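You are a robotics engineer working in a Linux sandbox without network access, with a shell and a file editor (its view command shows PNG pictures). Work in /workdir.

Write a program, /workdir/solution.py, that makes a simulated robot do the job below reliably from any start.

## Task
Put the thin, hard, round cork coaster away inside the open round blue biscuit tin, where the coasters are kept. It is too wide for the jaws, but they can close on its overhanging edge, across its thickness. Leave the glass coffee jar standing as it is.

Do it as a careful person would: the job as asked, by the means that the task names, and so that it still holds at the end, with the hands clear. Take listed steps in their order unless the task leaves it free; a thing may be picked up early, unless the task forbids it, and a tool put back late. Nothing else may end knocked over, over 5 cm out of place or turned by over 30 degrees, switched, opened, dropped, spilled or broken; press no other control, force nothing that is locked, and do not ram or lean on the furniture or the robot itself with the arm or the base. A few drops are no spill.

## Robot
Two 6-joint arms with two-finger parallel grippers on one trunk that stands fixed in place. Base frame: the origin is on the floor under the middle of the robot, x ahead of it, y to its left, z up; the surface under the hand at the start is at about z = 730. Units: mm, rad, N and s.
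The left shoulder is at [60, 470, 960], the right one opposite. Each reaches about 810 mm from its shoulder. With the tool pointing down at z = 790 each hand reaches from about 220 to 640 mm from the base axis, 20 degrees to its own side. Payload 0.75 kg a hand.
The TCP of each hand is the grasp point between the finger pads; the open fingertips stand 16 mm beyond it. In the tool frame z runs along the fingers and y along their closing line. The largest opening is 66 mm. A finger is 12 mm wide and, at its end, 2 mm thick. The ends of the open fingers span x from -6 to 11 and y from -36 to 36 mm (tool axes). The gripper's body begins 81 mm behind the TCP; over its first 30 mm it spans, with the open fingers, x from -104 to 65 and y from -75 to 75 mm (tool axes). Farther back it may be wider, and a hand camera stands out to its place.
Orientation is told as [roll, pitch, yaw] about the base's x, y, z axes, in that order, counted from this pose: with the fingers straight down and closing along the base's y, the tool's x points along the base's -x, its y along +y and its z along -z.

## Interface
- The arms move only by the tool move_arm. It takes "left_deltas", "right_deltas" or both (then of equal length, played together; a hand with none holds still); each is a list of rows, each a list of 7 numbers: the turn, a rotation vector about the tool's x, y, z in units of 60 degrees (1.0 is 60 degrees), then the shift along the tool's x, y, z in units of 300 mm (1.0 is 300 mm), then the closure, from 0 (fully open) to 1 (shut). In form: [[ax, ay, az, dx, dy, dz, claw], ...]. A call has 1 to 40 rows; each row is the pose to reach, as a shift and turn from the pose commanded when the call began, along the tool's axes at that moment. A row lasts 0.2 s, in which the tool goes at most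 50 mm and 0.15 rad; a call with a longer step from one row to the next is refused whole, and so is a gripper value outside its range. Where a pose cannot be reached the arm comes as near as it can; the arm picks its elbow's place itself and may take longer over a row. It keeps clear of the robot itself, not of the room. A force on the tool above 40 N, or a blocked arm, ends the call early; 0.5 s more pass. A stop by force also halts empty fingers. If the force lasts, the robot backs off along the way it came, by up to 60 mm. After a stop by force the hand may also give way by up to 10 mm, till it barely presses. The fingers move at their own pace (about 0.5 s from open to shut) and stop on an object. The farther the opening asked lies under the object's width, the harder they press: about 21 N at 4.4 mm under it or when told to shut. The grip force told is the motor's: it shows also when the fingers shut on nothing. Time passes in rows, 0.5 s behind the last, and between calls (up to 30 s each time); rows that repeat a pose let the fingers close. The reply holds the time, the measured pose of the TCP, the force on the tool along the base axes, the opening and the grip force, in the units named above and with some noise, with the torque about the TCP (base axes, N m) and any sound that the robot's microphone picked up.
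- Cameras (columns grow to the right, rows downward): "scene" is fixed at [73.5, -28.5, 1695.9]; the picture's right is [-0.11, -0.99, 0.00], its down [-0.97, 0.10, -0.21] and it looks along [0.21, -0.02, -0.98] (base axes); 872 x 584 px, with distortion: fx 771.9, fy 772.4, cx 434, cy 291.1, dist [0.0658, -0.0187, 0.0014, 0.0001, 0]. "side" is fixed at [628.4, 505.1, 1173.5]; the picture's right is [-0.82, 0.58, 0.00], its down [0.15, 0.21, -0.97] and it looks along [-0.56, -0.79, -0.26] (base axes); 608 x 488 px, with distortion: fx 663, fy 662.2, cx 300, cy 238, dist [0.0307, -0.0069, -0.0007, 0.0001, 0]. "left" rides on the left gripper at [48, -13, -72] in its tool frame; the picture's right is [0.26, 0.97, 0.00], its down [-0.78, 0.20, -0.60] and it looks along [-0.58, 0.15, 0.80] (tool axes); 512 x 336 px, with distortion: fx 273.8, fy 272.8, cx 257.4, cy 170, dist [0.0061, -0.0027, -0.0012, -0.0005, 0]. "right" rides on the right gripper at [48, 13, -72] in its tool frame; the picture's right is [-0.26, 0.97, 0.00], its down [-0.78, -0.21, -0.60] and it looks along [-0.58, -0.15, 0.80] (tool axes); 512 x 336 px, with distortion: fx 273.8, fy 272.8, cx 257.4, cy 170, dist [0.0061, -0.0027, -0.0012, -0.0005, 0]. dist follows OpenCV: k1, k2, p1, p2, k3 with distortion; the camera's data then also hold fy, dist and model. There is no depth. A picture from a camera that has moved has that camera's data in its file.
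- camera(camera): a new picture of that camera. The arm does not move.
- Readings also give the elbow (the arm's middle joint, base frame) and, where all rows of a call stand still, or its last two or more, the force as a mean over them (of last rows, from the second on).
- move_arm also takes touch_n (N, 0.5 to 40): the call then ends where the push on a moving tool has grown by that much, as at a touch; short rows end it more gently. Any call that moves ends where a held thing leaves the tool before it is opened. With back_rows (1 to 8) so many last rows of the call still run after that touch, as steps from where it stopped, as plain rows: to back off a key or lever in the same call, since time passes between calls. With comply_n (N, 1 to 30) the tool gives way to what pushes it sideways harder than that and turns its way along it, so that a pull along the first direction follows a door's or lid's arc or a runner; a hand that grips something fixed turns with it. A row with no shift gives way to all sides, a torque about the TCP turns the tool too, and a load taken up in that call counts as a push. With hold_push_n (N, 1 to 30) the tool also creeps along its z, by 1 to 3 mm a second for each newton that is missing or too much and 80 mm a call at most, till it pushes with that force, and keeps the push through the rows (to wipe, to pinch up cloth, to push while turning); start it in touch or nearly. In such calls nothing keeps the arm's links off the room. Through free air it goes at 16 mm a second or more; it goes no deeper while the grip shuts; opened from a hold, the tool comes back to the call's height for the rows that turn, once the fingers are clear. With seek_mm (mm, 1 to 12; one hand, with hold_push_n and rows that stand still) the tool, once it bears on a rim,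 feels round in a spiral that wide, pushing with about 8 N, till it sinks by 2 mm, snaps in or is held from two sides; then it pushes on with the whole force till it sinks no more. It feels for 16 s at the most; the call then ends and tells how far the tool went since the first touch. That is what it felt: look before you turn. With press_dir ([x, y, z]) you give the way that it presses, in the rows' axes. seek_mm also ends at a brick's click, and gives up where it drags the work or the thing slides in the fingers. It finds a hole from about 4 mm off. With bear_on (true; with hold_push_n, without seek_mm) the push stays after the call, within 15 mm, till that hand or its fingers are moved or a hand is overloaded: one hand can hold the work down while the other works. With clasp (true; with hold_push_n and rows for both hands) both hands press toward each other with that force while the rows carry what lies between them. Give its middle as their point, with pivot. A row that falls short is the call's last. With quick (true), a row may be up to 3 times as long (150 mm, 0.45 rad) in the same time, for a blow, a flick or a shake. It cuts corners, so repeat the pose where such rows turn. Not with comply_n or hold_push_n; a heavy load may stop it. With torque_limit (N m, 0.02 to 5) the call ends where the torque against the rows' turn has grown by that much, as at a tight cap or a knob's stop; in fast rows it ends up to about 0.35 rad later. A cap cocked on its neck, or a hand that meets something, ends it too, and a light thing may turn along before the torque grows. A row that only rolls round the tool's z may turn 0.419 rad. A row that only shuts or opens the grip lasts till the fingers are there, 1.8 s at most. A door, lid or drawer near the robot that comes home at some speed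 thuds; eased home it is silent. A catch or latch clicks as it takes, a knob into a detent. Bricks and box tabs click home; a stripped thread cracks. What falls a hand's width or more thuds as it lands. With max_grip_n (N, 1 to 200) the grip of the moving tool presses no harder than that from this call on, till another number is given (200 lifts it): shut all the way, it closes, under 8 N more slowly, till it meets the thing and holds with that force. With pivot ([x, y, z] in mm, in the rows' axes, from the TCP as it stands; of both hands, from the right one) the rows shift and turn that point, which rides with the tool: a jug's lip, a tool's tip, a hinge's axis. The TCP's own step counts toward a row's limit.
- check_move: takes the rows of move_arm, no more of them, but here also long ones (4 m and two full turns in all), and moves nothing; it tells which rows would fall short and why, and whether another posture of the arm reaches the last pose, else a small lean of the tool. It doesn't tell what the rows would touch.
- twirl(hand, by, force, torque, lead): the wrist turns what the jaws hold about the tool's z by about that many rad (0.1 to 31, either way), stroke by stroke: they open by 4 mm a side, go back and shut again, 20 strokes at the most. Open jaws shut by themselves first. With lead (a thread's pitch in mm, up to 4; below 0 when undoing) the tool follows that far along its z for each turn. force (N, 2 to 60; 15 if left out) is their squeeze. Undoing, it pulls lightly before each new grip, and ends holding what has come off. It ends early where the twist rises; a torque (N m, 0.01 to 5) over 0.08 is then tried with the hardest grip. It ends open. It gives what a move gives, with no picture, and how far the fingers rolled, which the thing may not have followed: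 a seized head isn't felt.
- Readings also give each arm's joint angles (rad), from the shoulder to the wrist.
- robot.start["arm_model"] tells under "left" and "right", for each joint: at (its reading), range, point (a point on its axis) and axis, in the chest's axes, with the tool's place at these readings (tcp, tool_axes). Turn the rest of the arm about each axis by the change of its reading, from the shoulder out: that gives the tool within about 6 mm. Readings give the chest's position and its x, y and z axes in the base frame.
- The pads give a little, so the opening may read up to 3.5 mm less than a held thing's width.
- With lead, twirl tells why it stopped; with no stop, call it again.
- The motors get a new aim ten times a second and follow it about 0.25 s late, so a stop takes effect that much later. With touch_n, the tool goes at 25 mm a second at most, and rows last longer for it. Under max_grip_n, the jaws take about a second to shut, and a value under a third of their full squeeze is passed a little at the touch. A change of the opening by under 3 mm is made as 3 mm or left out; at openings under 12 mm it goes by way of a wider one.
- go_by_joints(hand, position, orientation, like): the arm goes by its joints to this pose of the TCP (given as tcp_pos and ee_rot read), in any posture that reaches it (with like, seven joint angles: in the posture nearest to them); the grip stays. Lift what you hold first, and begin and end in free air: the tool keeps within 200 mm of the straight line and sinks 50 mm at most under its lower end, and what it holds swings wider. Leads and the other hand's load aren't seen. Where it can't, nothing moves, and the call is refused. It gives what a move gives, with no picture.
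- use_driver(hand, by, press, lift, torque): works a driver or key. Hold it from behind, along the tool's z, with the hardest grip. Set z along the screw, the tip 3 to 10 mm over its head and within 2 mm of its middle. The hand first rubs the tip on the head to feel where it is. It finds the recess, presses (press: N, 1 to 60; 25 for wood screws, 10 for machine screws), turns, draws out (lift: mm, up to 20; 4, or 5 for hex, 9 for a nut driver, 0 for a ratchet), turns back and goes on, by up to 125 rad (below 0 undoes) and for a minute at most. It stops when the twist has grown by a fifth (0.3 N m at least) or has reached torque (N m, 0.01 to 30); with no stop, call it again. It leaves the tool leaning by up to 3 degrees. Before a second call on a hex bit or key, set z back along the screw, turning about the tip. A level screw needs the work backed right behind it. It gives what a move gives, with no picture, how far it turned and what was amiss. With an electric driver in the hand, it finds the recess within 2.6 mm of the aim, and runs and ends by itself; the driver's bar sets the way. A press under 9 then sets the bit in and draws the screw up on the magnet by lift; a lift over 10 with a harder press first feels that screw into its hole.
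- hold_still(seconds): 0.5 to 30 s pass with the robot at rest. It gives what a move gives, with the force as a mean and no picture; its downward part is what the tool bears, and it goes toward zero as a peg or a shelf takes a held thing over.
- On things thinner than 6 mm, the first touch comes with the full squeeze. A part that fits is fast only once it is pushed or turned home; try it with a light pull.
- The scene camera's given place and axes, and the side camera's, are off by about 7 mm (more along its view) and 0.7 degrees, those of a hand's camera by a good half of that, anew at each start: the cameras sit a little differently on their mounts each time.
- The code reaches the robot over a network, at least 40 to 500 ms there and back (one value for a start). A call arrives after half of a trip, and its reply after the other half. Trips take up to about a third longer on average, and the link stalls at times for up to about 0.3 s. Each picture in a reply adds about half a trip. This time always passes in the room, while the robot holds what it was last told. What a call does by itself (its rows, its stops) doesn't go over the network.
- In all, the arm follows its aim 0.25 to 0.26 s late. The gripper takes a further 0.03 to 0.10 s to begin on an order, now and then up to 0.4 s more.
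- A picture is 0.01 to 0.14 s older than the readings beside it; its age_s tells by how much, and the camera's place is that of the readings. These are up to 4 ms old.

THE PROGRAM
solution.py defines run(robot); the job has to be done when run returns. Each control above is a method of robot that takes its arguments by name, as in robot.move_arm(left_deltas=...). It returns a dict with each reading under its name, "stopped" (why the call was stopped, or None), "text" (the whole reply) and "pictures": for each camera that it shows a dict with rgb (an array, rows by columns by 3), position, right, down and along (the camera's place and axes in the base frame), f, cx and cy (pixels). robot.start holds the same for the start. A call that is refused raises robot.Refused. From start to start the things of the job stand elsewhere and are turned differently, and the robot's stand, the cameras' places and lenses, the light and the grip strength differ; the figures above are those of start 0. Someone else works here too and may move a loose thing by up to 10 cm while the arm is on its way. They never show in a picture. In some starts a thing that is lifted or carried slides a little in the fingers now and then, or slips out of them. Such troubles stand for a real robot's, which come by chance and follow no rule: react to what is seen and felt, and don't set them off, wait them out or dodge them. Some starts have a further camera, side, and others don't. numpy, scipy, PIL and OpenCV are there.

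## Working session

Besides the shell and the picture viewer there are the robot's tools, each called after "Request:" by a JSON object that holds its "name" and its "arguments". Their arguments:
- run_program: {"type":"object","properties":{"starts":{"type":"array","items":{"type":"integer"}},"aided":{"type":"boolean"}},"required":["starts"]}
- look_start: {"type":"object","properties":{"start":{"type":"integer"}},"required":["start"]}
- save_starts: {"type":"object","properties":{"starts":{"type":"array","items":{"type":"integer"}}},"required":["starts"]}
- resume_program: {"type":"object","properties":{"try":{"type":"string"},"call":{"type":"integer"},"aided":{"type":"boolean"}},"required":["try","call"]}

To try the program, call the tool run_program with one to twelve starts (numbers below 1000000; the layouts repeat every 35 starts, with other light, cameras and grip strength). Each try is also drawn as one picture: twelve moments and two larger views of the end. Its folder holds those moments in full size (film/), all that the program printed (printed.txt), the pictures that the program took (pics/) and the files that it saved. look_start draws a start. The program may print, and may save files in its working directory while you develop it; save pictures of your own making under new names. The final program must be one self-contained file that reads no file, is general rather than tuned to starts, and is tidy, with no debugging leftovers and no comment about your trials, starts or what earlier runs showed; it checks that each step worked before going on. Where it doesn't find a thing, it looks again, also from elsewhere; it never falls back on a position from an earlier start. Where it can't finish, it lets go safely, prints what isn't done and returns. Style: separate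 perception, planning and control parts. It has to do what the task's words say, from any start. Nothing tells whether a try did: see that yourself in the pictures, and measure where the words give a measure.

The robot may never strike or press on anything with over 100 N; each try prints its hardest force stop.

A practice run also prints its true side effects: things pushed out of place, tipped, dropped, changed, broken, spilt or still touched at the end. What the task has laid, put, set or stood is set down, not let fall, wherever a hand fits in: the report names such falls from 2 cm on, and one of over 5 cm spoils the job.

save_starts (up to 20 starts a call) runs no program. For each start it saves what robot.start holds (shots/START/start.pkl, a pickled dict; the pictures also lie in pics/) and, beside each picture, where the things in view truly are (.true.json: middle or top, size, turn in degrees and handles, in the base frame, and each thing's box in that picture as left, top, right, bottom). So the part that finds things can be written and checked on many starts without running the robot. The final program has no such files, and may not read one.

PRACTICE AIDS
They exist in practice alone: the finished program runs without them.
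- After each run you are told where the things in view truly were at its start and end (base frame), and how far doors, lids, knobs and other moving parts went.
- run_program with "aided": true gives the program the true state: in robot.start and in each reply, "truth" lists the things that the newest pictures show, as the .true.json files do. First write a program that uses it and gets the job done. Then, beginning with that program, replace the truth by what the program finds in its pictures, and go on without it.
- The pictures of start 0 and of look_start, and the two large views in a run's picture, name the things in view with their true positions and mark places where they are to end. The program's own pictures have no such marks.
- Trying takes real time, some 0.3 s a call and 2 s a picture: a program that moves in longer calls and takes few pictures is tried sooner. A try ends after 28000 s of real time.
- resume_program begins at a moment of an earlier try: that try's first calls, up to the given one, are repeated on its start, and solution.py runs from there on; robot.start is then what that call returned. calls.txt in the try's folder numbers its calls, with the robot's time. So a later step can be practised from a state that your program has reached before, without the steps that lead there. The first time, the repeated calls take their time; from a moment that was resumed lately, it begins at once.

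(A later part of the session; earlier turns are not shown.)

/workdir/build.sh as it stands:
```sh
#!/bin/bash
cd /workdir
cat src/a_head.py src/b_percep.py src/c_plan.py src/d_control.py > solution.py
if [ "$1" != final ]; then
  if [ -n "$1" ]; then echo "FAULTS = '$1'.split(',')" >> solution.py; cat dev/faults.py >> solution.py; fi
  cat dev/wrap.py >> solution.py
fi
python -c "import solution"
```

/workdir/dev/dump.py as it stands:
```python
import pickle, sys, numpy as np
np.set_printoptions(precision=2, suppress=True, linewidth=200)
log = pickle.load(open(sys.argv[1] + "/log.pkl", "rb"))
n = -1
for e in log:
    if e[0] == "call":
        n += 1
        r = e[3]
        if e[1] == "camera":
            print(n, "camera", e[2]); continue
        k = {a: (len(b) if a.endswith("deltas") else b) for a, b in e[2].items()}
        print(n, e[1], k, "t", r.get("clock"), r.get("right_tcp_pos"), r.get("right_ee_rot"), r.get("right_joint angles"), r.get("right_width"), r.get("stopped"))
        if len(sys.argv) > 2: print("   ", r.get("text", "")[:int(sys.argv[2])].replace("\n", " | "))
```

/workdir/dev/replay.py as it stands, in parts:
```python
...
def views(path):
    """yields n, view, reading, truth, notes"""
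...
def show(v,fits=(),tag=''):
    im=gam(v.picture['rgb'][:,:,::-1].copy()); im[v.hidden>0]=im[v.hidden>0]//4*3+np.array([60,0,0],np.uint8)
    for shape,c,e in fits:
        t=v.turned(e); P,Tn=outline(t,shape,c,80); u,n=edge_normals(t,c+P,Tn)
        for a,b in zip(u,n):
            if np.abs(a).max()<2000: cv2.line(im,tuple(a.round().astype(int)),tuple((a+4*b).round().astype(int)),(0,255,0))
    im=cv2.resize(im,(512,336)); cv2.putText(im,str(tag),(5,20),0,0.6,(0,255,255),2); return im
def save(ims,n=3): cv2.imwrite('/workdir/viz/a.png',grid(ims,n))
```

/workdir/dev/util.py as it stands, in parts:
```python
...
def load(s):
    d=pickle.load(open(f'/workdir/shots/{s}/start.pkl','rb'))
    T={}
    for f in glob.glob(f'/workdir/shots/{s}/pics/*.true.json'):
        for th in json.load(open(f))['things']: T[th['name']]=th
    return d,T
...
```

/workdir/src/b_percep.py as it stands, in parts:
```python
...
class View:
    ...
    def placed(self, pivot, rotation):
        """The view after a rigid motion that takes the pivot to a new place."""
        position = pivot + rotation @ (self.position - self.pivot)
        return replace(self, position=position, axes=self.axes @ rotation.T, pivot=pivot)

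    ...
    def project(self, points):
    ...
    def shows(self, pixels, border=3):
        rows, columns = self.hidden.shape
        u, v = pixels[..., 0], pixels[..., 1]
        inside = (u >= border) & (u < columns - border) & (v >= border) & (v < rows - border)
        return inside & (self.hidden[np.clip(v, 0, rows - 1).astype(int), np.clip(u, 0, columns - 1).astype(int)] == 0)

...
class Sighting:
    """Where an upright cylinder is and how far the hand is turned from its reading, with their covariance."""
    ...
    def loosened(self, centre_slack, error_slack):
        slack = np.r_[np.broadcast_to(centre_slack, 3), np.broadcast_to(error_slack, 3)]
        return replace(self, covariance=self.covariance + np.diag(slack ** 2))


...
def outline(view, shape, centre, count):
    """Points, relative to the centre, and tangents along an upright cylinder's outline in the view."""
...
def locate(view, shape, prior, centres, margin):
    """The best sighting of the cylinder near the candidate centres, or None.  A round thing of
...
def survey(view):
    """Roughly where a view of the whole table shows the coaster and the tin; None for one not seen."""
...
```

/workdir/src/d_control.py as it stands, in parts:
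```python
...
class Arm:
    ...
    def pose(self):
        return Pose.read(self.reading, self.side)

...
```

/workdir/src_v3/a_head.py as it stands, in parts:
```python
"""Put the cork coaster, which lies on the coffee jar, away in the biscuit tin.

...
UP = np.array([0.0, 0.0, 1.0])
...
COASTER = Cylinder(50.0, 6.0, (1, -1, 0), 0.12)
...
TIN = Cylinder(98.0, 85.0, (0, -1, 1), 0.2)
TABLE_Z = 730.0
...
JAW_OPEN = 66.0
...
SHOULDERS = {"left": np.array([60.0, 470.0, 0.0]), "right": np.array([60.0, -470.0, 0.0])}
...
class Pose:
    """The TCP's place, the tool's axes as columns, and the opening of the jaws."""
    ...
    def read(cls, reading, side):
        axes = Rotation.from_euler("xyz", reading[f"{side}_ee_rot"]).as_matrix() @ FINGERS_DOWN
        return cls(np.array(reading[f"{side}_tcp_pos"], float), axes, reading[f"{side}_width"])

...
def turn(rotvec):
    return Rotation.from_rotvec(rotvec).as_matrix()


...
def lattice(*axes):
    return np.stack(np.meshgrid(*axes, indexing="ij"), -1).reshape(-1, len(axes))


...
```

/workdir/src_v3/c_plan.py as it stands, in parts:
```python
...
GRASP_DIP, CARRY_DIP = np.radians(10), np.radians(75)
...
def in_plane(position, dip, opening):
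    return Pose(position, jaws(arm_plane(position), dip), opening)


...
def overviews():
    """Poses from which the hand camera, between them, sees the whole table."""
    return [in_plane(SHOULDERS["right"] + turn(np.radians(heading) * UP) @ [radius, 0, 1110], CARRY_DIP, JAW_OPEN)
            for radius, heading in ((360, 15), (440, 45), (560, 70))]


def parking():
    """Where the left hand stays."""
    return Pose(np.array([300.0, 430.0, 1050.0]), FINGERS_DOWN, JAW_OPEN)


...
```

```bash
cd /workdir && SKIP=lid,early,inside python dev/rep.py runs/024_start27 runs/024_start11 | cut -c1-170; python - <<'EOF'
import sys; sys.path.insert(0,'dev')
import cv2
from replay import *
ims=[]
for r in ('024_start27','024_start11','024_start2'):
    V=views('runs/'+r)
    ks=[k for k in V if V[k]['cam']=='right'][1:4]
    ims+= [show(V[k]['view'],tag=f"{r} {k}") for k in ks]
save(ims)
EOF
```

```text
== runs/024_start27
  4 t  8.7 tcp[ 328. -557. 1059.] w66.0 survey   None  None
  7 t 12.8 tcp[ 405. -380. 1104.] w66.0 survey   None  [ 2. 10.  0.]
  8 t 12.8 tcp[ 405. -380. 1104.] w66.0 survey   None  None
 10 t 16.0 tcp[ 372. -162. 1104.] w66.0 survey   None  [-7.  5.  0.]
 11 t 16.0 tcp[ 372. -162. 1104.] w66.0 survey   None  None
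  STOP 13 REFUSED it found no way there; nothing moved
 15 t 21.2 tcp[ 264.   43. 1102.] w66.0 survey   [ -1.   2. -11.]  None
 21 t 29.7 tcp[ 264. -159.  972.] w66.0 coaster  dX[-0.1  3.7  1.2] E[-0.9 -1.4  1.6] s0.95 v1.00
 23 t 32.8 tcp[ 269. -154.  939.] w48.0 coaster  dX[0.5 1.8 1.6] E[-1.  -1.2  0.9] s0.98 v1.00
 25 t 35.2 tcp[ 282. -140.  916.] w48.0 coaster  dX[ 3.  -0.3  1.3] E[-0.8 -1.  -0.6] s0.98 v1.00
 27 t 37.7 tcp[ 315. -126.  914.] w48.0 coaster  dX[2.3 0.4 0.8] E[-1.  -1.1 -0.2] s0.98 v0.83
 27 t 37.7 tcp[ 315. -126.  914.] w48.0 miss     [-0.5 -1.7 -0.9]  coaster[350.0, -67.0, 899.0] tilt0
 29 t 39.7 tcp[ 328. -111.  913.] w48.0 coaster  None
 31 t 42.5 tcp[ 256. -178.  960.] w48.0 coaster  dX[0.2 2.7 1.4] E[-1.1 -1.2  1.1] s0.94 v1.00
 33 t 44.6 tcp[ 265. -160.  943.] w48.0 coaster  dX[0.  2.6 1.5] E[-0.9 -1.2  1.3] s0.96 v1.00
 35 t 46.9 tcp[ 283. -134.  920.] w48.0 coaster  dX[1.8 0.9 1.1] E[-0.8 -1.1  0.3] s0.97 v1.00
 37 t 49.4 tcp[ 315. -125.  913.] w48.0 coaster  dX[2.3 0.7 0.8] E[-1. -1.  0.] s0.97 v0.84
 37 t 49.4 tcp[ 315. -125.  913.] w48.0 miss     [-0.9 -2.6 -0.3]  coaster[350.0, -67.0, 899.0] tilt0
 39 t 51.5 tcp[ 328. -110.  912.] w48.0 coaster  dX[1.6 0.6 0.9] E[-0.9 -1.  -0. ] s0.98 v0.83
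 39 t 51.5 tcp[ 328. -110.  912.] w48.0 miss     [-0.3  0.7  0.8]  coaster[350.0, -67.0, 899.0] tilt0
 47 t 64.9 tcp[ 254. -180.  935.] w48.0 coaster  dX[1.3 0.4 1.3] E[-1.  -1.2  0.2] s0.97 v1.00
 49 t 67.5 tcp[ 273. -155.  920.] w48.0 coaster  dX[ 1.4 -0.1  1.1] E[-1.  -1.1  0.1] s0.97 v1.00
 51 t 70.3 tcp[ 317. -126.  915.] w48.0 coaster  dX[0.6 0.1 0.9] E[-1.  -1.   0.4] s1.00 v0.81
 51 t 70.3 tcp[ 317. -126.  915.] w48.0 miss     [-0.9 -1.  -1.5]  coaster[340.0, -87.0, 899.0] tilt0
 53 t 72.3 tcp[ 329. -113.  912.] w48.0 coaster  None
 55 t 75.5 tcp[ 246. -198.  959.] w48.0 coaster  dX[0.9 0.3 1.8] E[-1.1 -1.2  0.2] s0.93 v1.00
 57 t 77.5 tcp[ 255. -182.  942.] w48.0 coaster  dX[1.  1.1 1.4] E[-1.  -1.1  0.5] s0.96 v1.00
 59 t 80.0 tcp[ 272. -155.  920.] w48.0 coaster  dX[1.2 0.3 1.2] E[-1.  -1.1  0.3] s0.97 v1.00
 61 t 82.8 tcp[ 317. -126.  914.] w48.0 coaster  dX[0.7 0.  1.1] E[-0.9 -1.1  0.4] s0.99 v0.86
 61 t 82.8 tcp[ 317. -126.  914.] w48.0 miss     [-0.5 -1.6 -0.4]  coaster[340.0, -87.0, 899.0] tilt0
 63 t 84.8 tcp[ 330. -112.  913.] w48.0 coaster  dX[ 0.6 -0.1  0.6] E[-1.  -1.   0.3] s0.99 v0.71
 63 t 84.8 tcp[ 330. -112.  913.] w48.0 miss     [-0.1  1.6  0. ]  coaster[340.0, -87.0, 899.0] tilt0
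 70 t 95.0 tcp[ 295. -302. 1006.] w4.9 tin      dX[ 6.7 -1.4 -0.1] E[-1.9 -1.4  3.4] s0.94 v0.45 tin[ 306. -371.]
 72 t 97.7 tcp[ 327. -372.  975.] w4.9 tin      dX[ 2.7 -1.3  0.3] E[-2.  -0.8  2.5] s0.95 v0.38 tin[ 306. -371.]
 74 t100.3 tcp[ 336. -367.  910.] w4.9 tin      dX[ 0.1 -3.9  0.8] E[-2.6 -0.   2.1] s0.92 v0.24 tin[ 306. -371.]
 76 t102.7 tcp[ 347. -362.  856.] w4.9 tin      None
 81 t109.5 tcp[ 328. -558. 1056.] w4.9 survey   None  None
 84 t112.6 tcp[ 405. -380. 1104.] w4.9 survey   None  [ 2. 10.  0.]
 87 t116.5 tcp[ 296. -302. 1001.] w4.9 tin      dX[-13.    7.7  -2.1] E[1.2 4.1 3.2] s0.92 v0.47 tin[ 306. -371.]
 89 t119.2 tcp[ 305. -361.  972.] w4.9 tin      dX[-10.4   8.5  -3. ] E[1.4 3.1 3.6] s1.00 v0.38 tin[ 306. -371.]
 91 t121.8 tcp[ 323. -356.  913.] w4.9 tin      dX[-9.8  6.9  0.6] E[1.3 3.4 3.5] s0.97 v0.23 tin[ 306. -371.]
 93 t124.1 tcp[ 337. -350.  856.] w4.9 tin      dX[-6.2  4.6  0.8] E[1.  2.7 3.2] s0.83 v0.15 tin[ 306. -371.]
  STOP 94 stopped in row 10 (right hand): the force on the tool changed by as much as was asked; the commanded pose now lies on the row's line, as far along as the tool g
  STOP 95 stopped in row 10 (right hand): the force on the tool changed by as much as was asked; the commanded pose now lies on the row's line, as far along as the tool g
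100 t142.2 tcp[ 289. -310. 1002.] w66.0 tin      dX[ 1.8  7.4 -4.2] E[0.5 0.1 3.9] s0.96 v0.71 tin[ 306. -371.]
== runs/024_start11
  4 t  7.6 tcp[ 334. -560. 1054.] w65.9 survey   None  None
  7 t 11.2 tcp[ 405. -380. 1105.] w65.9 survey   None  None
  8 t 11.2 tcp[ 405. -380. 1105.] w65.9 survey   None  None
 10 t 13.9 tcp[ 371. -161. 1104.] w65.9 survey   None  [ 6. -5.  0.]
 11 t 13.9 tcp[ 371. -161. 1104.] w65.9 survey   None  None
  STOP 13 REFUSED it found no way there; nothing moved
 15 t 18.5 tcp[ 265.   43. 1103.] w65.9 survey   [ 3. -2. 13.]  None
 20 t 25.1 tcp[236.  17. 993.] w65.9 coaster  dX[-5.2  5.8  7.6] E[-0.5 -1.  -1. ] s0.94 v0.93
 22 t 27.8 tcp[234.  26. 946.] w48.1 coaster  dX[-8.2  6.7  7.7] E[-0.6 -1.1 -1.3] s0.98 v0.90
 24 t 30.2 tcp[236.  48. 921.] w48.1 coaster  dX[-8.5  7.9  7.6] E[-0.8 -1.1 -1. ] s0.97 v0.94
 26 t 32.3 tcp[262.  71. 921.] w48.1 coaster  dX[-8.7  7.2  7.3] E[-0.7 -1.  -1.2] s0.99 v0.82
 26 t 32.3 tcp[262.  71. 921.] w48.1 miss     [-0.8 -3.6 -1.5]  coaster[294.0, 130.0, 899.0] tilt0
 28 t 34.0 tcp[272.  88. 918.] w48.1 coaster  None
 30 t 36.6 tcp[226.   4. 959.] w48.1 coaster  dX[-6.8  6.5  7.4] E[-0.5 -0.9 -1.5] s0.94 v0.99
 32 t 38.5 tcp[228.  23. 956.] w48.1 coaster  dX[-5.3  5.3  7.9] E[-0.6 -1.  -2.6] s0.96 v1.00
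 34 t 40.8 tcp[239.  51. 928.] w48.1 coaster  dX[-9.6  7.9  7.5] E[-0.8 -1.1 -0.6] s0.96 v0.94
 36 t 42.9 tcp[261.  70. 918.] w48.1 coaster  dX[-9.6  7.7  7.1] E[-0.7 -1.  -0.6] s0.99 v0.82
 36 t 42.9 tcp[261.  70. 918.] w48.1 miss     [ 0.6 -2.4  1.5]  coaster[294.0, 130.0, 899.0] tilt0
 38 t 44.9 tcp[269.  89. 919.] w48.1 coaster  dX[-9.5  7.   7.5] E[-0.6 -1.  -0.9] s0.98 v0.82
 38 t 44.9 tcp[269.  89. 919.] w48.1 miss     [-0.4 -1.   0.5]  coaster[294.0, 130.0, 899.0] tilt0
 47 t 58.3 tcp[220.   6. 944.] w48.1 coaster  dX[-9.5  7.5  7. ] E[-0.9 -1.3 -0.4] s0.97 v1.00
 49 t 60.4 tcp[229.  31. 925.] w48.1 coaster  dX[-9.9  8.1  6.9] E[-0.9 -1.2 -0.2] s0.98 v1.00
 51 t 63.0 tcp[264.  70. 920.] w48.1 coaster  dX[-9.4  6.8  6.9] E[-0.7 -1.  -0.7] s0.96 v0.78
 51 t 63.0 tcp[264.  70. 920.] w48.1 miss     [-1.7 -2.1 -1.3]  coaster[288.0, 108.0, 899.0] tilt0
 53 t 64.7 tcp[273.  88. 918.] w48.1 coaster  None
 55 t 67.5 tcp[218. -17. 959.] w48.1 coaster  dX[-9.2  7.2  6.9] E[-0.7 -1.2 -0.5] s0.97 v1.00
 57 t 69.2 tcp[221.   2. 955.] w48.1 coaster  dX[-7.3  5.4  7.6] E[-0.8 -1.3 -1.7] s0.96 v1.00
 59 t 71.6 tcp[230.  28. 927.] w48.1 coaster  dX[-9.   7.   7.1] E[-0.8 -1.2 -0.8] s0.97 v1.00
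 61 t 74.1 tcp[266.  72. 919.] w48.1 coaster  dX[-9.1  6.6  6.9] E[-0.7 -1.  -1. ] s0.96 v0.76
 61 t 74.1 tcp[266.  72. 919.] w48.1 miss     [-1.6 -1.7 -0.1]  coaster[288.0, 108.0, 899.0] tilt0
 63 t 75.7 tcp[273.  88. 918.] w48.1 coaster  dX[-9.2  6.4  7. ] E[-0.7 -1.  -1. ] s0.98 v0.71
 63 t 75.7 tcp[273.  88. 918.] w48.1 miss     [0.6 0.  1.7]  coaster[288.0, 108.0, 899.0] tilt0
 70 t 85.1 tcp[ 349. -207.  996.] w4.9 tin      dX[4.8 4.1 0.6] E[1.4 0.4 1.3] s0.97 v0.49 tin[ 365. -259.]
 72 t 87.2 tcp[ 381. -252.  978.] w4.9 tin      dX[5.1 4.1 0.1] E[ 1.7 -0.2  1.2] s1.00 v0.41 tin[ 365. -259.]
 74 t 89.5 tcp[ 395. -242.  919.] w4.9 tin      dX[ 3.8  2.5 -0. ] E[ 1.2 -0.   1.1] s0.94 v0.20 tin[ 365. -259.]
 76 t 91.7 tcp[ 405. -235.  854.] w4.9 tin      None
 81 t 98.3 tcp[ 334. -560. 1052.] w4.9 survey   None  None
 84 t101.1 tcp[ 405. -380. 1105.] w4.9 survey   None  None
 85 t101.1 tcp[ 405. -380. 1105.] w4.9 survey   None  None
 87 t103.8 tcp[ 371. -161. 1105.] w4.9 survey   None  [ 5. -5.  0.]
 90 t107.3 tcp[ 348. -208.  997.] w4.9 tin      dX[4.  2.5 0.8] E[ 1.1  0.3 -0. ] s0.99 v0.49 tin[ 365. -259.]
 92 t109.5 tcp[ 380. -251.  977.] w4.9 tin      dX[5.1 2.8 0.2] E[ 1.2 -0.2  0. ] s1.00 v0.40 tin[ 365. -259.]
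 94 t111.7 tcp[ 395. -243.  918.] w4.9 tin      dX[3.8 1.9 0.3] E[ 0.8 -0.2 -0.3] s1.00 v0.20 tin[ 365. -259.]
 96 t114.0 tcp[ 404. -236.  856.] w4.9 tin      dX[2.3 0.8 0.4] E[ 0.2  0.3 -0.8] s1.00 v0.10 tin[ 365. -259.]
  STOP 97 stopped in row 10 (right hand): the force on the tool changed by as much as was asked; the commanded pose now lies on the row's line, as far along as the tool g
103 t131.0 tcp[ 346. -204. 1000.] w65.9 tin      dX[6.  1.9 0.6] E[ 1.  -0.3 -0.3] s0.83 v0.88 tin[ 365. -259.]
```

View /workdir/viz/a.png

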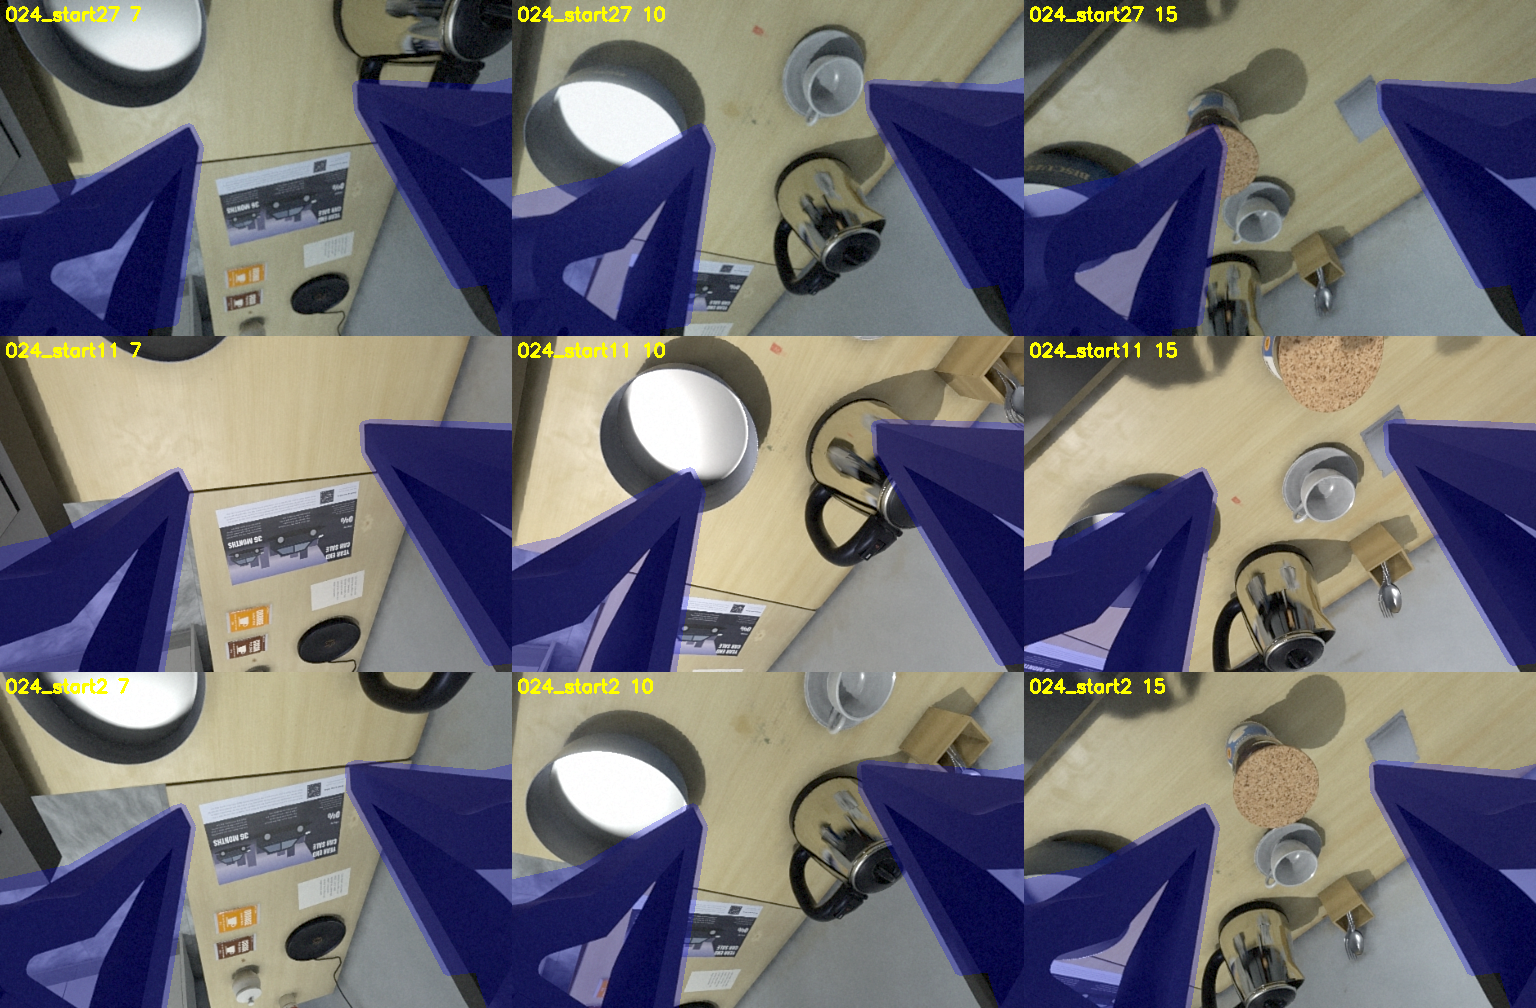

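```bash
cd /workdir && cat > dev/cover.py <<'EOF'
import sys; sys.path.insert(0,'dev')
from replay import *
from util import load
import os
P=[]
for s in sorted(os.listdir('shots'),key=int):
    d,T=load(s)
    if 'coaster' in T and 'biscuit tin' in T:
        k='centre' if 'centre' in T['coaster'] else 'middle'
        P.append((T['coaster'][k],T['biscuit tin'][k]))
P=np.array(P); print(len(P),P.min(0),P.max(0))
V=views('runs/024_start2'); k=7; v=V[k]['view']; tool=Pose.read(V[k]['reading'],'right')
def view_at(pose): return v.placed(pose.position,pose.axes@tool.axes.T)
def vis(view,shape,c):
    p,_=outline(view,shape,c,60); return view.shows(view.project(c+p)).mean()
rng=np.random.default_rng(0)
Q=np.repeat(P,6,0).copy(); a=rng.uniform(0,6.28,Q.shape[:2]); r=rng.uniform(0,100,Q.shape[:2])
Q[...,0]+=r*np.cos(a); Q[...,1]+=r*np.sin(a)
for name,S in (('old',((360,15),(440,45),(560,70))),('new',((400,35),(480,58),(620,68))),('new2',((380,32),(460,55),(560,65),(650,68))),('new3',((380,40),(520,62),(650,68)))):
    W=[view_at(in_plane(SHOULDERS["right"] + turn(np.radians(h) * UP) @ [r, 0, 1110], CARRY_DIP, JAW_OPEN)) for r,h in S]
    for X in (P,Q):
        c=np.array([[vis(w,COASTER,p[0]) for w in W] for p in X]).max(1); t=np.array([[vis(w,TIN,p[1]) for w in W] for p in X]).max(1)
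        print(name,'coaster min %.2f share>.5 %.2f'%(c.min(),(c>.5).mean()),'tin min %.2f share %.2f'%(t.min(),(t>.5).mean()))
EOF
python dev/cover.py; python dev/dump.py runs/024_start2 | sed -n 5,20p | cut -c1-330
```

```text
35 [[ 201.  -67.  899.]
 [ 273. -424.  772.]] [[450. 180. 910.]
 [508. -87. 772.]]
old coaster min 0.13 share>.5 0.86 tin min 0.50 share 0.97
old coaster min 0.00 share>.5 0.82 tin min 0.40 share 0.95
new coaster min 0.07 share>.5 0.89 tin min 0.58 share 1.00
new coaster min 0.00 share>.5 0.83 tin min 0.47 share 0.98
new2 coaster min 0.20 share>.5 0.89 tin min 0.63 share 1.00
new2 coaster min 0.00 share>.5 0.85 tin min 0.50 share 0.99
new3 coaster min 0.20 share>.5 0.89 tin min 0.57 share 1.00
new3 coaster min 0.00 share>.5 0.85 tin min 0.48 share 0.98
4 camera {'camera': 'scene'}
5 go_by_joints {'hand': 'right', 'position': [382.15770541781063, -479.6597585196965, 1084.9999999999998], 'orientation': [0.130899693899575, 0.0, -1.600771910093643], 'like': [-0.325, -0.23, 0.0, 1.833, 0.0, 1.555, 1.5707963267948966]} t 10.1 [378.5, -481.0, 1080.6] [0.111, 0.005, -1.607] [-0.038, -0.208, 0.0, 1.733, 0.005, 1.5
6 go_by_joints {'hand': 'right', 'position': [407.73329746406455, -376.82514376309257, 1109.9999999999998], 'orientation': [0.261799387799149, 0.0, -1.308996938995747], 'like': [-0.038, -0.208, 0.0, 1.733, 0.0, 1.504, 1.5707963267948966]} t 11.3 [405.0, -379.8, 1105.2] [0.242, 0.002, -1.312] [0.253, -0.161, 0.0, 1.62, 0.005, 1.4
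7 camera {'camera': 'right'}
8 camera {'camera': 'scene'}
9 go_by_joints {'hand': 'right', 'position': [371.12698372208087, -158.87301627791908, 1110.0], 'orientation': [0.2617993877991493, 0.0, -0.7853981633974481], 'like': [0.253, -0.161, 0.0, 1.62, 0.0, 1.44, 1.5707963267948966]} t 13.9 [370.9, -160.9, 1104.8] [0.248, -0.002, -0.787] [0.782, 0.113, 0.0, 1.299, 0.0, 1.482, 1.569] 66.
10 camera {'camera': 'right'}
11 camera {'camera': 'scene'}
12 go_by_joints {'hand': 'right', 'position': [328.6498041734119, -48.304277093557175, 1110.0], 'orientation': [0.26179938779914935, 0.0, -0.567232006898157], 'like': [0.782, 0.113, 0.0, 1.299, 0.0, 1.482, 1.5707963267948966]} t 16.2 [329.2, -49.8, 1103.5] [0.246, 0.0, -0.573] [1.002, 0.356, 0.0, 0.956, 0.0, 1.583, 1.573] 66.0 N
13 go_by_joints {'hand': 'right', 'position': [251.5312802623745, 56.227867640108684, 1109.9999999999995], 'orientation': [0.2617993877991494, 0.0, -0.349065850398866], 'like': [1.002, 0.356, 0.0, 0.956, 0.0, 1.583, 1.5707963267948966]} t None None None None None REFUSED it found no way there; nothing moved
14 move_arm {'right_deltas': 5} t 18.0 [259.3, 46.2, 1101.5] [0.25, 0.0, -0.37] [1.203, 0.738, 0.0, 0.297, 0.0, 1.857, 1.571] 66.0 None
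15 camera {'camera': 'right'}
16 go_by_joints {'hand': 'right', 'position': [264.55982124532295, -5.158180328873243, 1055.7029253720868], 'orientation': [0.7853941978601728, 2.220446049250313e-16, -0.41455989916543173], 'like': [1.203, 0.738, 0.0, 0.297, 0.0, 1.857, 1.5707963267948966]} t 21.4 [264.0, -2.6, 1035.3] [0.735, 0.005, -0.414] [1.157, 0.084, 0.0, 
17 go_by_joints {'hand': 'right', 'position': [270.46459287194034, -65.78852848739359, 1001.4058507441744], 'orientation': [1.3089915218987818, 0.0, -0.48005394793199757], 'like': [1.157, 0.084, 0.0, 1.724, 0.0, 0.599, 1.5707963267948966]} t 23.4 [268.6, -63.8, 986.1] [1.266, 0.002, -0.473] [1.094, -0.01, 0.0, 2.379, -0.012, -0.
18 move_arm {'right_deltas': 2} t 24.5 [269.3, -65.8, 969.5] [1.299, 0.002, -0.473] [1.089, 0.051, 0.0, 2.414, -0.017, -0.621, 1.583] 66.0 None
19 camera {'camera': 'right'}
```

```bash
cd /workdir && cat >> dev/cover.py <<'EOF'
import itertools
cands=[(r,h,d) for r in (380,440,500,560) for h in (30,45,60,70,80) for d in (75,60,45) if 380<np.hypot(r-250*np.cos(np.radians(d)),150+250*np.sin(np.radians(d)))<590]
X=Q[::2]
C=[];Tn=[]
for r,h,d in cands:
    w=view_at(in_plane(SHOULDERS["right"] + turn(np.radians(h) * UP) @ [r, 0, 1110], np.radians(d), JAW_OPEN))
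    C.append([vis(w,COASTER,p[0]) for p in X]); Tn.append([vis(w,TIN,p[1]) for p in X])
C=np.array(C);Tn=np.array(Tn)
res=sorted(((np.minimum(C[list(i)].max(0),.8).mean()+np.minimum(Tn[list(i)].max(0),.8).mean(),i) for i in itertools.combinations(range(len(cands)),3)),reverse=True)
for sc,i in res[:12]: print(round(sc,3),[cands[k] for k in i],C[list(i)].max(0).min(),Tn[list(i)].max(0).min())
EOF
python dev/cover.py | tail -12
```

```text
1.574 [(380, 45, 75), (380, 70, 75), (440, 80, 45)] 0.5 0.5
1.573 [(380, 45, 75), (380, 70, 75), (380, 80, 45)] 0.38333333333333336 0.5
1.572 [(380, 30, 75), (380, 60, 75), (380, 80, 45)] 0.38333333333333336 0.6333333333333333
1.571 [(380, 45, 75), (380, 70, 75), (500, 80, 60)] 0.48333333333333334 0.5
1.567 [(380, 45, 75), (380, 60, 75), (380, 80, 45)] 0.38333333333333336 0.5
1.563 [(380, 45, 75), (380, 80, 45), (440, 60, 75)] 0.38333333333333336 0.5
1.563 [(380, 45, 75), (440, 70, 75), (440, 80, 45)] 0.5 0.5
1.562 [(380, 45, 75), (440, 70, 75), (500, 80, 45)] 0.6166666666666667 0.5
1.562 [(380, 45, 75), (440, 70, 75), (560, 80, 60)] 0.6 0.5
1.562 [(380, 30, 75), (380, 70, 75), (440, 80, 45)] 0.5 0.65
1.561 [(380, 45, 75), (380, 70, 75), (500, 80, 45)] 0.6166666666666667 0.5
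1.561 [(380, 30, 75), (380, 60, 75), (440, 80, 45)] 0.5 0.5
```

```bash
cd /workdir && python - <<'EOF'
p='src/c_plan.py'; s=open(p).read()
a=s.index('    return [in_plane(SHOULDERS["right"] + turn(np.radians(heading)'); b=s.index('def parking')
s=s[:a]+'''    return [in_plane(SHOULDERS["right"] + turn(np.radians(heading) * UP) @ [radius, 0, 1110], np.radians(dip), JAW_OPEN)
            for radius, heading, dip in ((380, 38, 75), (430, 66, 75), (500, 73, 45))]


'''+s[b:]
open(p,'w').write(s)
EOF
sed -i '/^import itertools/,$d' dev/cover.py; cat >> dev/cover.py <<'EOF'
W=[view_at(p) for p in overviews()]
for X in (P,Q):
    c=np.array([[vis(w,COASTER,p[0]) for w in W] for p in X]).max(1); t=np.array([[vis(w,TIN,p[1]) for w in W] for p in X]).max(1)
    print('coaster min %.2f share>.5 %.2f'%(c.min(),(c>.5).mean()),'tin min %.2f share %.2f'%(t.min(),(t>.5).mean()))
print(np.argsort(P[:,0,0])[:4],P[np.argsort(P[:,0,0])[:4]], np.argsort(P[:,0,1])[-3:])
EOF
python dev/cover.py | tail -14; ./build.sh noscene,notin
```

```text
new3 coaster min 0.00 share>.5 0.85 tin min 0.48 share 0.98
coaster min 0.50 share>.5 0.97 tin min 0.67 share 1.00
coaster min 0.00 share>.5 0.96 tin min 0.52 share 1.00
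[34 12 28 33] [[[ 201.  134.  910.]
  [ 301. -197.  772.]]

 [[ 223.  130.  899.]
  [ 274. -254.  772.]]

 [[ 243.  130.  899.]
  [ 333. -147.  772.]]

 [[ 257.  180.  899.]
  [ 294. -145.  772.]]] [34 10 33]
```

Request:
{"name": "run_program", "arguments": {"starts": [12,33,23,4], "aided": true}}

```text
start 12: the program ran to its end; ended at 194 s after 159 calls; force stops 0; side effects: none; picture: runs/025_start12/film.png
truly, at the start (base frame, mm): coaster middle [223.0, 130.0, 899.0], turned -90.0 degrees; biscuit tin middle [274.0, -254.0, 772.0], turned -34.0 degrees; lid middle [223.0, 130.0, 883.0], turned -90.0 degrees; coffee jar middle [223.0, 130.0, 811.0], turned -90.0 degrees; cup middle [437.0, 33.0, 767.0], turned -86.0 degrees; saucer middle [436.0, 50.0, 741.0], turned -90.0 degrees; kettle switch middle [549.0, -246.0, 929.0], turned to -0.0 degrees (shut 0.0, open 14.0); kettle lid middle [563.0, -155.0, 924.0], turned to -0.0 degrees (shut 0.0, open 82.0); silver sachet middle [537.0, 198.0, 733.0]; matt spoon middle [670.0, 48.0, 805.0], turned -35.0 degrees; matt spoon middle [673.0, 55.0, 802.0], turned -41.0 degrees; matt fork middle [678.0, 46.0, 806.0], turned -51.0 degrees; wooden cutlery holder middle [661.0, 60.0, 776.0], turned -91.0 degrees; electric kettle middle [558.0, -190.0, 831.0], turned -99.0 degrees; car leaflet middle [559.0, -702.0, 729.0], its own corners [[696.0, -583.0, 729.0], [401.0, -612.0, 729.0], [422.0, -821.0, 729.0], [717.0, -792.0, 730.0]], 100% lying open
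truly, at the end (base frame, mm): coaster middle [290.0, -236.0, 737.0], turned -128.0 degrees; biscuit tin middle [274.0, -254.0, 772.0], turned -34.0 degrees; lid middle [223.0, 130.0, 883.0], turned -90.0 degrees; coffee jar middle [223.0, 130.0, 811.0], turned -90.0 degrees; kettle switch middle [549.0, -246.0, 929.0], turned to -0.0 degrees (shut 0.0, open 14.0); car leaflet middle [559.0, -702.0, 729.0], its own corners [[696.0, -583.0, 729.0], [401.0, -612.0, 729.0], [422.0, -821.0, 729.0], [717.0, -792.0, 730.0]], 100% lying open
truly, parts that move: kettle switch turns from 0 (shut) to 14 (open) degrees: -0 at the start, -0 to -0 on the way, -0 at the end; kettle lid turns from 0 (shut) to 82 (open) degrees: -0 at the start, -0 to -0 on the way, -0 at the end
Looking for the tin again, as the hand camera doesn't see the tin.
Looking for the tin again, as the hand camera doesn't see the tin.
Looking for the tin again, as the hand camera doesn't see the tin.
Looking for the tin again, as the hand camera doesn't see the tin.
Looking at the table again, as the coaster couldn't be lowered into the tin.
The coaster is in the tin.

start 33: the program ran to its end; ended at 15 s after 11 calls; force stops 0; side effects: none; picture: runs/025_start33/film.png
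truly, at the start (base frame, mm): coaster middle [257.0, 180.0, 899.0], turned -90.0 degrees; biscuit tin middle [294.0, -145.0, 772.0], turned -48.0 degrees; lid middle [257.0, 180.0, 883.0], turned -90.0 degrees; coffee jar middle [257.0, 180.0, 811.0], turned -90.0 degrees; kettle switch middle [583.0, -196.0, 929.0], turned to -0.0 degrees (shut 0.0, open 14.0); cup middle [471.0, 83.0, 767.0], turned -86.0 degrees; kettle lid middle [597.0, -105.0, 924.0], turned to -0.0 degrees (shut 0.0, open 82.0); saucer middle [470.0, 100.0, 741.0], turned -90.0 degrees; electric kettle middle [592.0, -140.0, 831.0], turned -99.0 degrees; silver sachet middle [587.0, 248.0, 733.0]; matt spoon middle [704.0, 98.0, 805.0], turned -35.0 degrees; wooden cutlery holder middle [695.0, 110.0, 776.0], turned -91.0 degrees; matt spoon middle [707.0, 105.0, 802.0], turned -41.0 degrees; matt fork middle [712.0, 96.0, 806.0], turned -51.0 degrees
truly, at the end (base frame, mm): coaster middle [257.0, 180.0, 899.0], turned -90.0 degrees; biscuit tin middle [294.0, -145.0, 772.0], turned -48.0 degrees; lid middle [257.0, 180.0, 883.0], turned -90.0 degrees; coffee jar middle [257.0, 180.0, 811.0], turned -90.0 degrees; kettle lid middle [597.0, -105.0, 924.0], turned to -0.0 degrees (shut 0.0, open 82.0); kettle switch middle [583.0, -196.0, 929.0], turned to -0.0 degrees (shut 0.0, open 14.0); cup middle [471.0, 83.0, 767.0], turned -86.0 degrees
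truly, parts that move: kettle switch turns from 0 (shut) to 14 (open) degrees: -0 at the start, -0 to -0 on the way, -0 at the end; kettle lid turns from 0 (shut) to 82 (open) degrees: -0 at the start, -0 to -0 on the way, -0 at the end
Not done: the coaster isn't put away, as the coaster lies low, with no overhanging edge to take it by.

start 23: the program ran to its end; ended at 11 s after 8 calls; force stops 0; side effects: none; picture: runs/025_start23/film.png
truly, at the start (base frame, mm): coaster middle [400.0, -45.0, 899.0], turned -90.0 degrees; biscuit tin middle [345.0, -380.0, 772.0], turned 88.0 degrees; lid middle [400.0, -45.0, 883.0], turned -90.0 degrees
truly, at the end (base frame, mm): coaster middle [400.0, -45.0, 899.0], turned -90.0 degrees; biscuit tin middle [345.0, -380.0, 772.0], turned 88.0 degrees; lid middle [400.0, -45.0, 883.0], turned -90.0 degrees; coffee jar middle [400.0, -45.0, 811.0], turned -90.0 degrees; kettle lid middle [740.0, -330.0, 924.0], turned to -0.0 degrees (shut 0.0, open 82.0); cup middle [614.0, -142.0, 767.0], turned -86.0 degrees
truly, parts that move: kettle switch turns from 0 (shut) to 14 (open) degrees: -0 at the start, -0 to -0 on the way, -0 at the end; kettle lid turns from 0 (shut) to 82 (open) degrees: -0 at the start, -0 to -0 on the way, -0 at the end
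Not done: the coaster isn't put away, as the coaster lies low, with no overhanging edge to take it by.

start 4: the program ran to its end; ended at 105 s after 88 calls; force stops 0; side effects: coaster was dropped, not set down; coaster was let fall 25 cm into its place; picture: runs/025_start4/film.png
truly, at the start (base frame, mm): coaster middle [350.0, 0.0, 899.0], turned -90.0 degrees; biscuit tin middle [296.0, -301.0, 772.0], turned -75.0 degrees; lid middle [350.0, 0.0, 883.0], turned -90.0 degrees; coffee jar middle [350.0, 0.0, 811.0], turned -90.0 degrees; kettle switch middle [676.0, -376.0, 929.0], turned to -0.0 degrees (shut 0.0, open 14.0); cup middle [564.0, -97.0, 767.0], turned -86.0 degrees; kettle lid middle [690.0, -286.0, 924.0], turned to -0.0 degrees (shut 0.0, open 82.0); saucer middle [563.0, -80.0, 741.0], turned -90.0 degrees; silver sachet middle [537.0, 248.0, 733.0]
truly, at the end (base frame, mm): coaster middle [452.0, -341.0, 733.0], turned -9.0 degrees; biscuit tin middle [296.0, -301.0, 772.0], turned -75.0 degrees; lid middle [350.0, 0.0, 883.0], turned -90.0 degrees; kettle lid middle [690.0, -286.0, 924.0], turned to -0.0 degrees (shut 0.0, open 82.0); coffee jar middle [350.0, 0.0, 811.0], turned -90.0 degrees; kettle switch middle [676.0, -376.0, 929.0], turned to -0.0 degrees (shut 0.0, open 14.0); cup middle [564.0, -97.0, 767.0], turned -86.0 degrees; silver sachet middle [537.0, 248.0, 733.0]; saucer middle [563.0, -80.0, 741.0], turned -90.0 degrees
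truly, parts that move: kettle switch turns from 0 (shut) to 14 (open) degrees: -0 at the start, -0 to -0 on the way, -0 at the end; kettle lid turns from 0 (shut) to 82 (open) degrees: -0 at the start, -0 to -0 on the way, -0 at the end
Looking for the tin again, as the hand camera doesn't see the tin.
Looking for the tin again, as the hand camera doesn't see the tin.
Looking for the tin again, as the hand camera doesn't see the tin.
Looking at the table again, as the coaster slipped out of the fingers.
Not done: the coaster isn't put away, as the coaster lies low, with no overhanging edge to take it by.
```

```bash
cd /workdir && cat dev/slide.py dev/inhand.py; SKIP=lid,early,inside,miss,coaster python dev/rep.py runs/025_start33 runs/025_start23 runs/025_start4 | cut -c1-220; python dev/inhand.py runs/025_start4; python - <<'EOF'
import sys; sys.path.insert(0,'dev')
import cv2
from replay import *
ims=[]
for r in ('025_start33','025_start23'):
    V=views('runs/'+r)
    for k in [k for k in V if V[k]['cam']=='right'][1:4]:
        v=V[k]['view']; c,t=survey(v); print(r,k,c,t)
        centres = lattice(np.arange(100, 760, 8.0), np.arange(-700, 450, 8.0), TABLE_Z + np.arange(5, 220, 42.0))
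        s=locate(v,COASTER,Sighting(centres.mean(0)).loosened(1000,1e-4),centres,5)
        if s: print(s.centre,s.support,s.visible)
        ims.append(show(v,[(COASTER,s.centre,s.hand_error)] if s else [],tag=f"{r} {k}"))
save(ims)
EOF
```

```text
import sys,pickle,numpy as np
from scipy.spatial.transform import Rotation as R
D=np.diag([-1.,1,-1])
for path in sys.argv[1:]:
    L=pickle.load(open(path+'/log.pkl','rb')); last=None; out=[]; pre=None; n=-1; held=False
    for e in L:
        if e[0]=='call':
            n+=1; r=e[3]
            if 'right_tcp_pos' in r: last=r
            T={t['name']:t for t in r.get('truth') or []}
            if 'coaster' in T:
                A=R.from_euler('xyz',last['right_ee_rot']).as_matrix()@D
                g=A.T@(np.array(T['coaster']['centre'])-last['right_tcp_pos'])
                if 2<last['right_width']<8 and 'right_tcp_pos' in r: out.append(f"{g[2]:.0f}")
                if not out: pre=g
    print(path[5:].ljust(14), 'pre %.0f |'%pre[2], ' '.join(out))
import sys,pickle,numpy as np
from scipy.spatial.transform import Rotation as R
np.set_printoptions(precision=0, suppress=True, linewidth=220)
D=np.diag([-1.,1,-1])
for path in sys.argv[1:]:
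    L=pickle.load(open(path+'/log.pkl','rb')); last=None; out=[]; ev=[]; n=-1; tins=[]; ok=[]
    for e in L:
        if e[0]=='call':
            n+=1; r=e[3]
            if r.get('stopped'): ev.append(f"{n}:{r['stopped'][:60]}")
            if 'out of reach' in r.get('text',''): ev.append(f"{n}:reach")
            if 'right_tcp_pos' in r: last=r
            T={t['name']:t for t in r.get('truth') or []}
            if 'biscuit tin' in T: tins.append(T['biscuit tin']['centre'])
            if 'coaster' in T and e[1]=='camera' and 2<last['right_width']<8:
                A=R.from_euler('xyz',last['right_ee_rot']).as_matrix()@D
                out.append(A.T@(np.array(T['coaster']['centre'])-last['right_tcp_pos']))
        elif e[0]=='note' and isinstance(e[2],dict): ok.append((e[2]['support'],e[1]))
        elif e[0]=='note' and e[2] is None: ev.append(f"{n}:None {e[1]}")
    out=np.array(out); tins=np.array(tins)
    print(path[5:], 'calls',n, 'first',out[0] if len(out) else '', 'last',out[-1] if len(out) else '', 'tinmove %.0f'%np.ptp(tins,axis=0).max(),
          'min sup c %.2f t %.2f'%(min([s for s,k in ok if k=='coaster'],default=0),min([s for s,k in ok if k=='tin'],default=0)), ev)
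== runs/025_start33
  4 t  7.5 tcp[ 332. -560. 1054.] w66.1 survey   None  None
  8 t 12.0 tcp[ 358. -240. 1104.] w66.1 survey   [ 165. -932.  -86.]  None
  9 t 12.0 tcp[ 358. -240. 1104.] w66.1 survey   None  None
 11 t 14.4 tcp[ 236.  -79. 1104.] w66.1 survey   None  [-21.   1.   0.]
== runs/025_start23
  4 t  5.8 tcp[ 327. -557. 1061.] w65.9 survey   None  None
  8 t 11.0 tcp[ 358. -239. 1105.] w65.9 survey   [  84. -770.  -40.]  [  7. -26.   0.]
== runs/025_start4
  4 t  8.4 tcp[ 332. -560. 1056.] w66.0 survey   None  None
  8 t 13.2 tcp[ 358. -240. 1104.] w66.0 survey   None  [-11.   5.   0.]
  9 t 13.2 tcp[ 358. -240. 1104.] w66.0 survey   None  None
 11 t 15.8 tcp[ 236.  -79. 1105.] w66.0 survey   [-2. -5. -3.]  [-11.  -7.   0.]
 45 t 58.0 tcp[ 259. -243. 1002.] w5.1 tin      None
 51 t 64.3 tcp[ 329. -558. 1056.] w5.1 survey   None  None
 55 t 68.4 tcp[ 358. -240. 1104.] w5.1 survey   None  [-11.   6.   0.]
 58 t 71.8 tcp[ 259. -241. 1004.] w5.1 tin      None
 64 t 78.3 tcp[ 328. -557. 1056.] w5.1 survey   None  None
 68 t 82.3 tcp[ 358. -239. 1104.] w5.1 survey   None  [-11.   6.   0.]
 71 t 85.8 tcp[ 260. -241. 1002.] w5.1 tin      None
 77 t 92.2 tcp[ 329. -558. 1056.] w5.1 survey   None  None
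  STOP 79 stopped (right hand): the held thing left the tool; the commanded pose is now the measured one
 84 t101.0 tcp[ 334. -560. 1052.] w65.5 survey   None  None
 88 t104.9 tcp[ 358. -239. 1105.] w65.5 survey   [-14.   7.   2.]  [-11.   5.   0.]
025_start4 calls 88 first [ 5.  2. 44.] last [-0.  1. 62.] tinmove 0 min sup c 0.90 t 0.00 ['45:None tin', '58:None tin', '71:None tin', '79:stopped (right hand): the held thing left the tool; the comm']
025_start33 8 [ 421.66933774 -751.73665622  813.30861976] None
[ 421.66933774 -751.73665622  813.30861976] 0.6101694915254238 0.7375
025_start33 11 None [ 273.46796621 -144.13695833  772.5       ]
[520.17643226 -19.59278835 910.67907462] 0.5384615384615384 0.325
025_start23 8 [ 484.21982185 -814.6022986   858.65997861] [ 352.46200366 -405.91175237  772.5       ]
[ 484.21982185 -814.6022986   861.07411907] 0.7205882352941176 0.425
```

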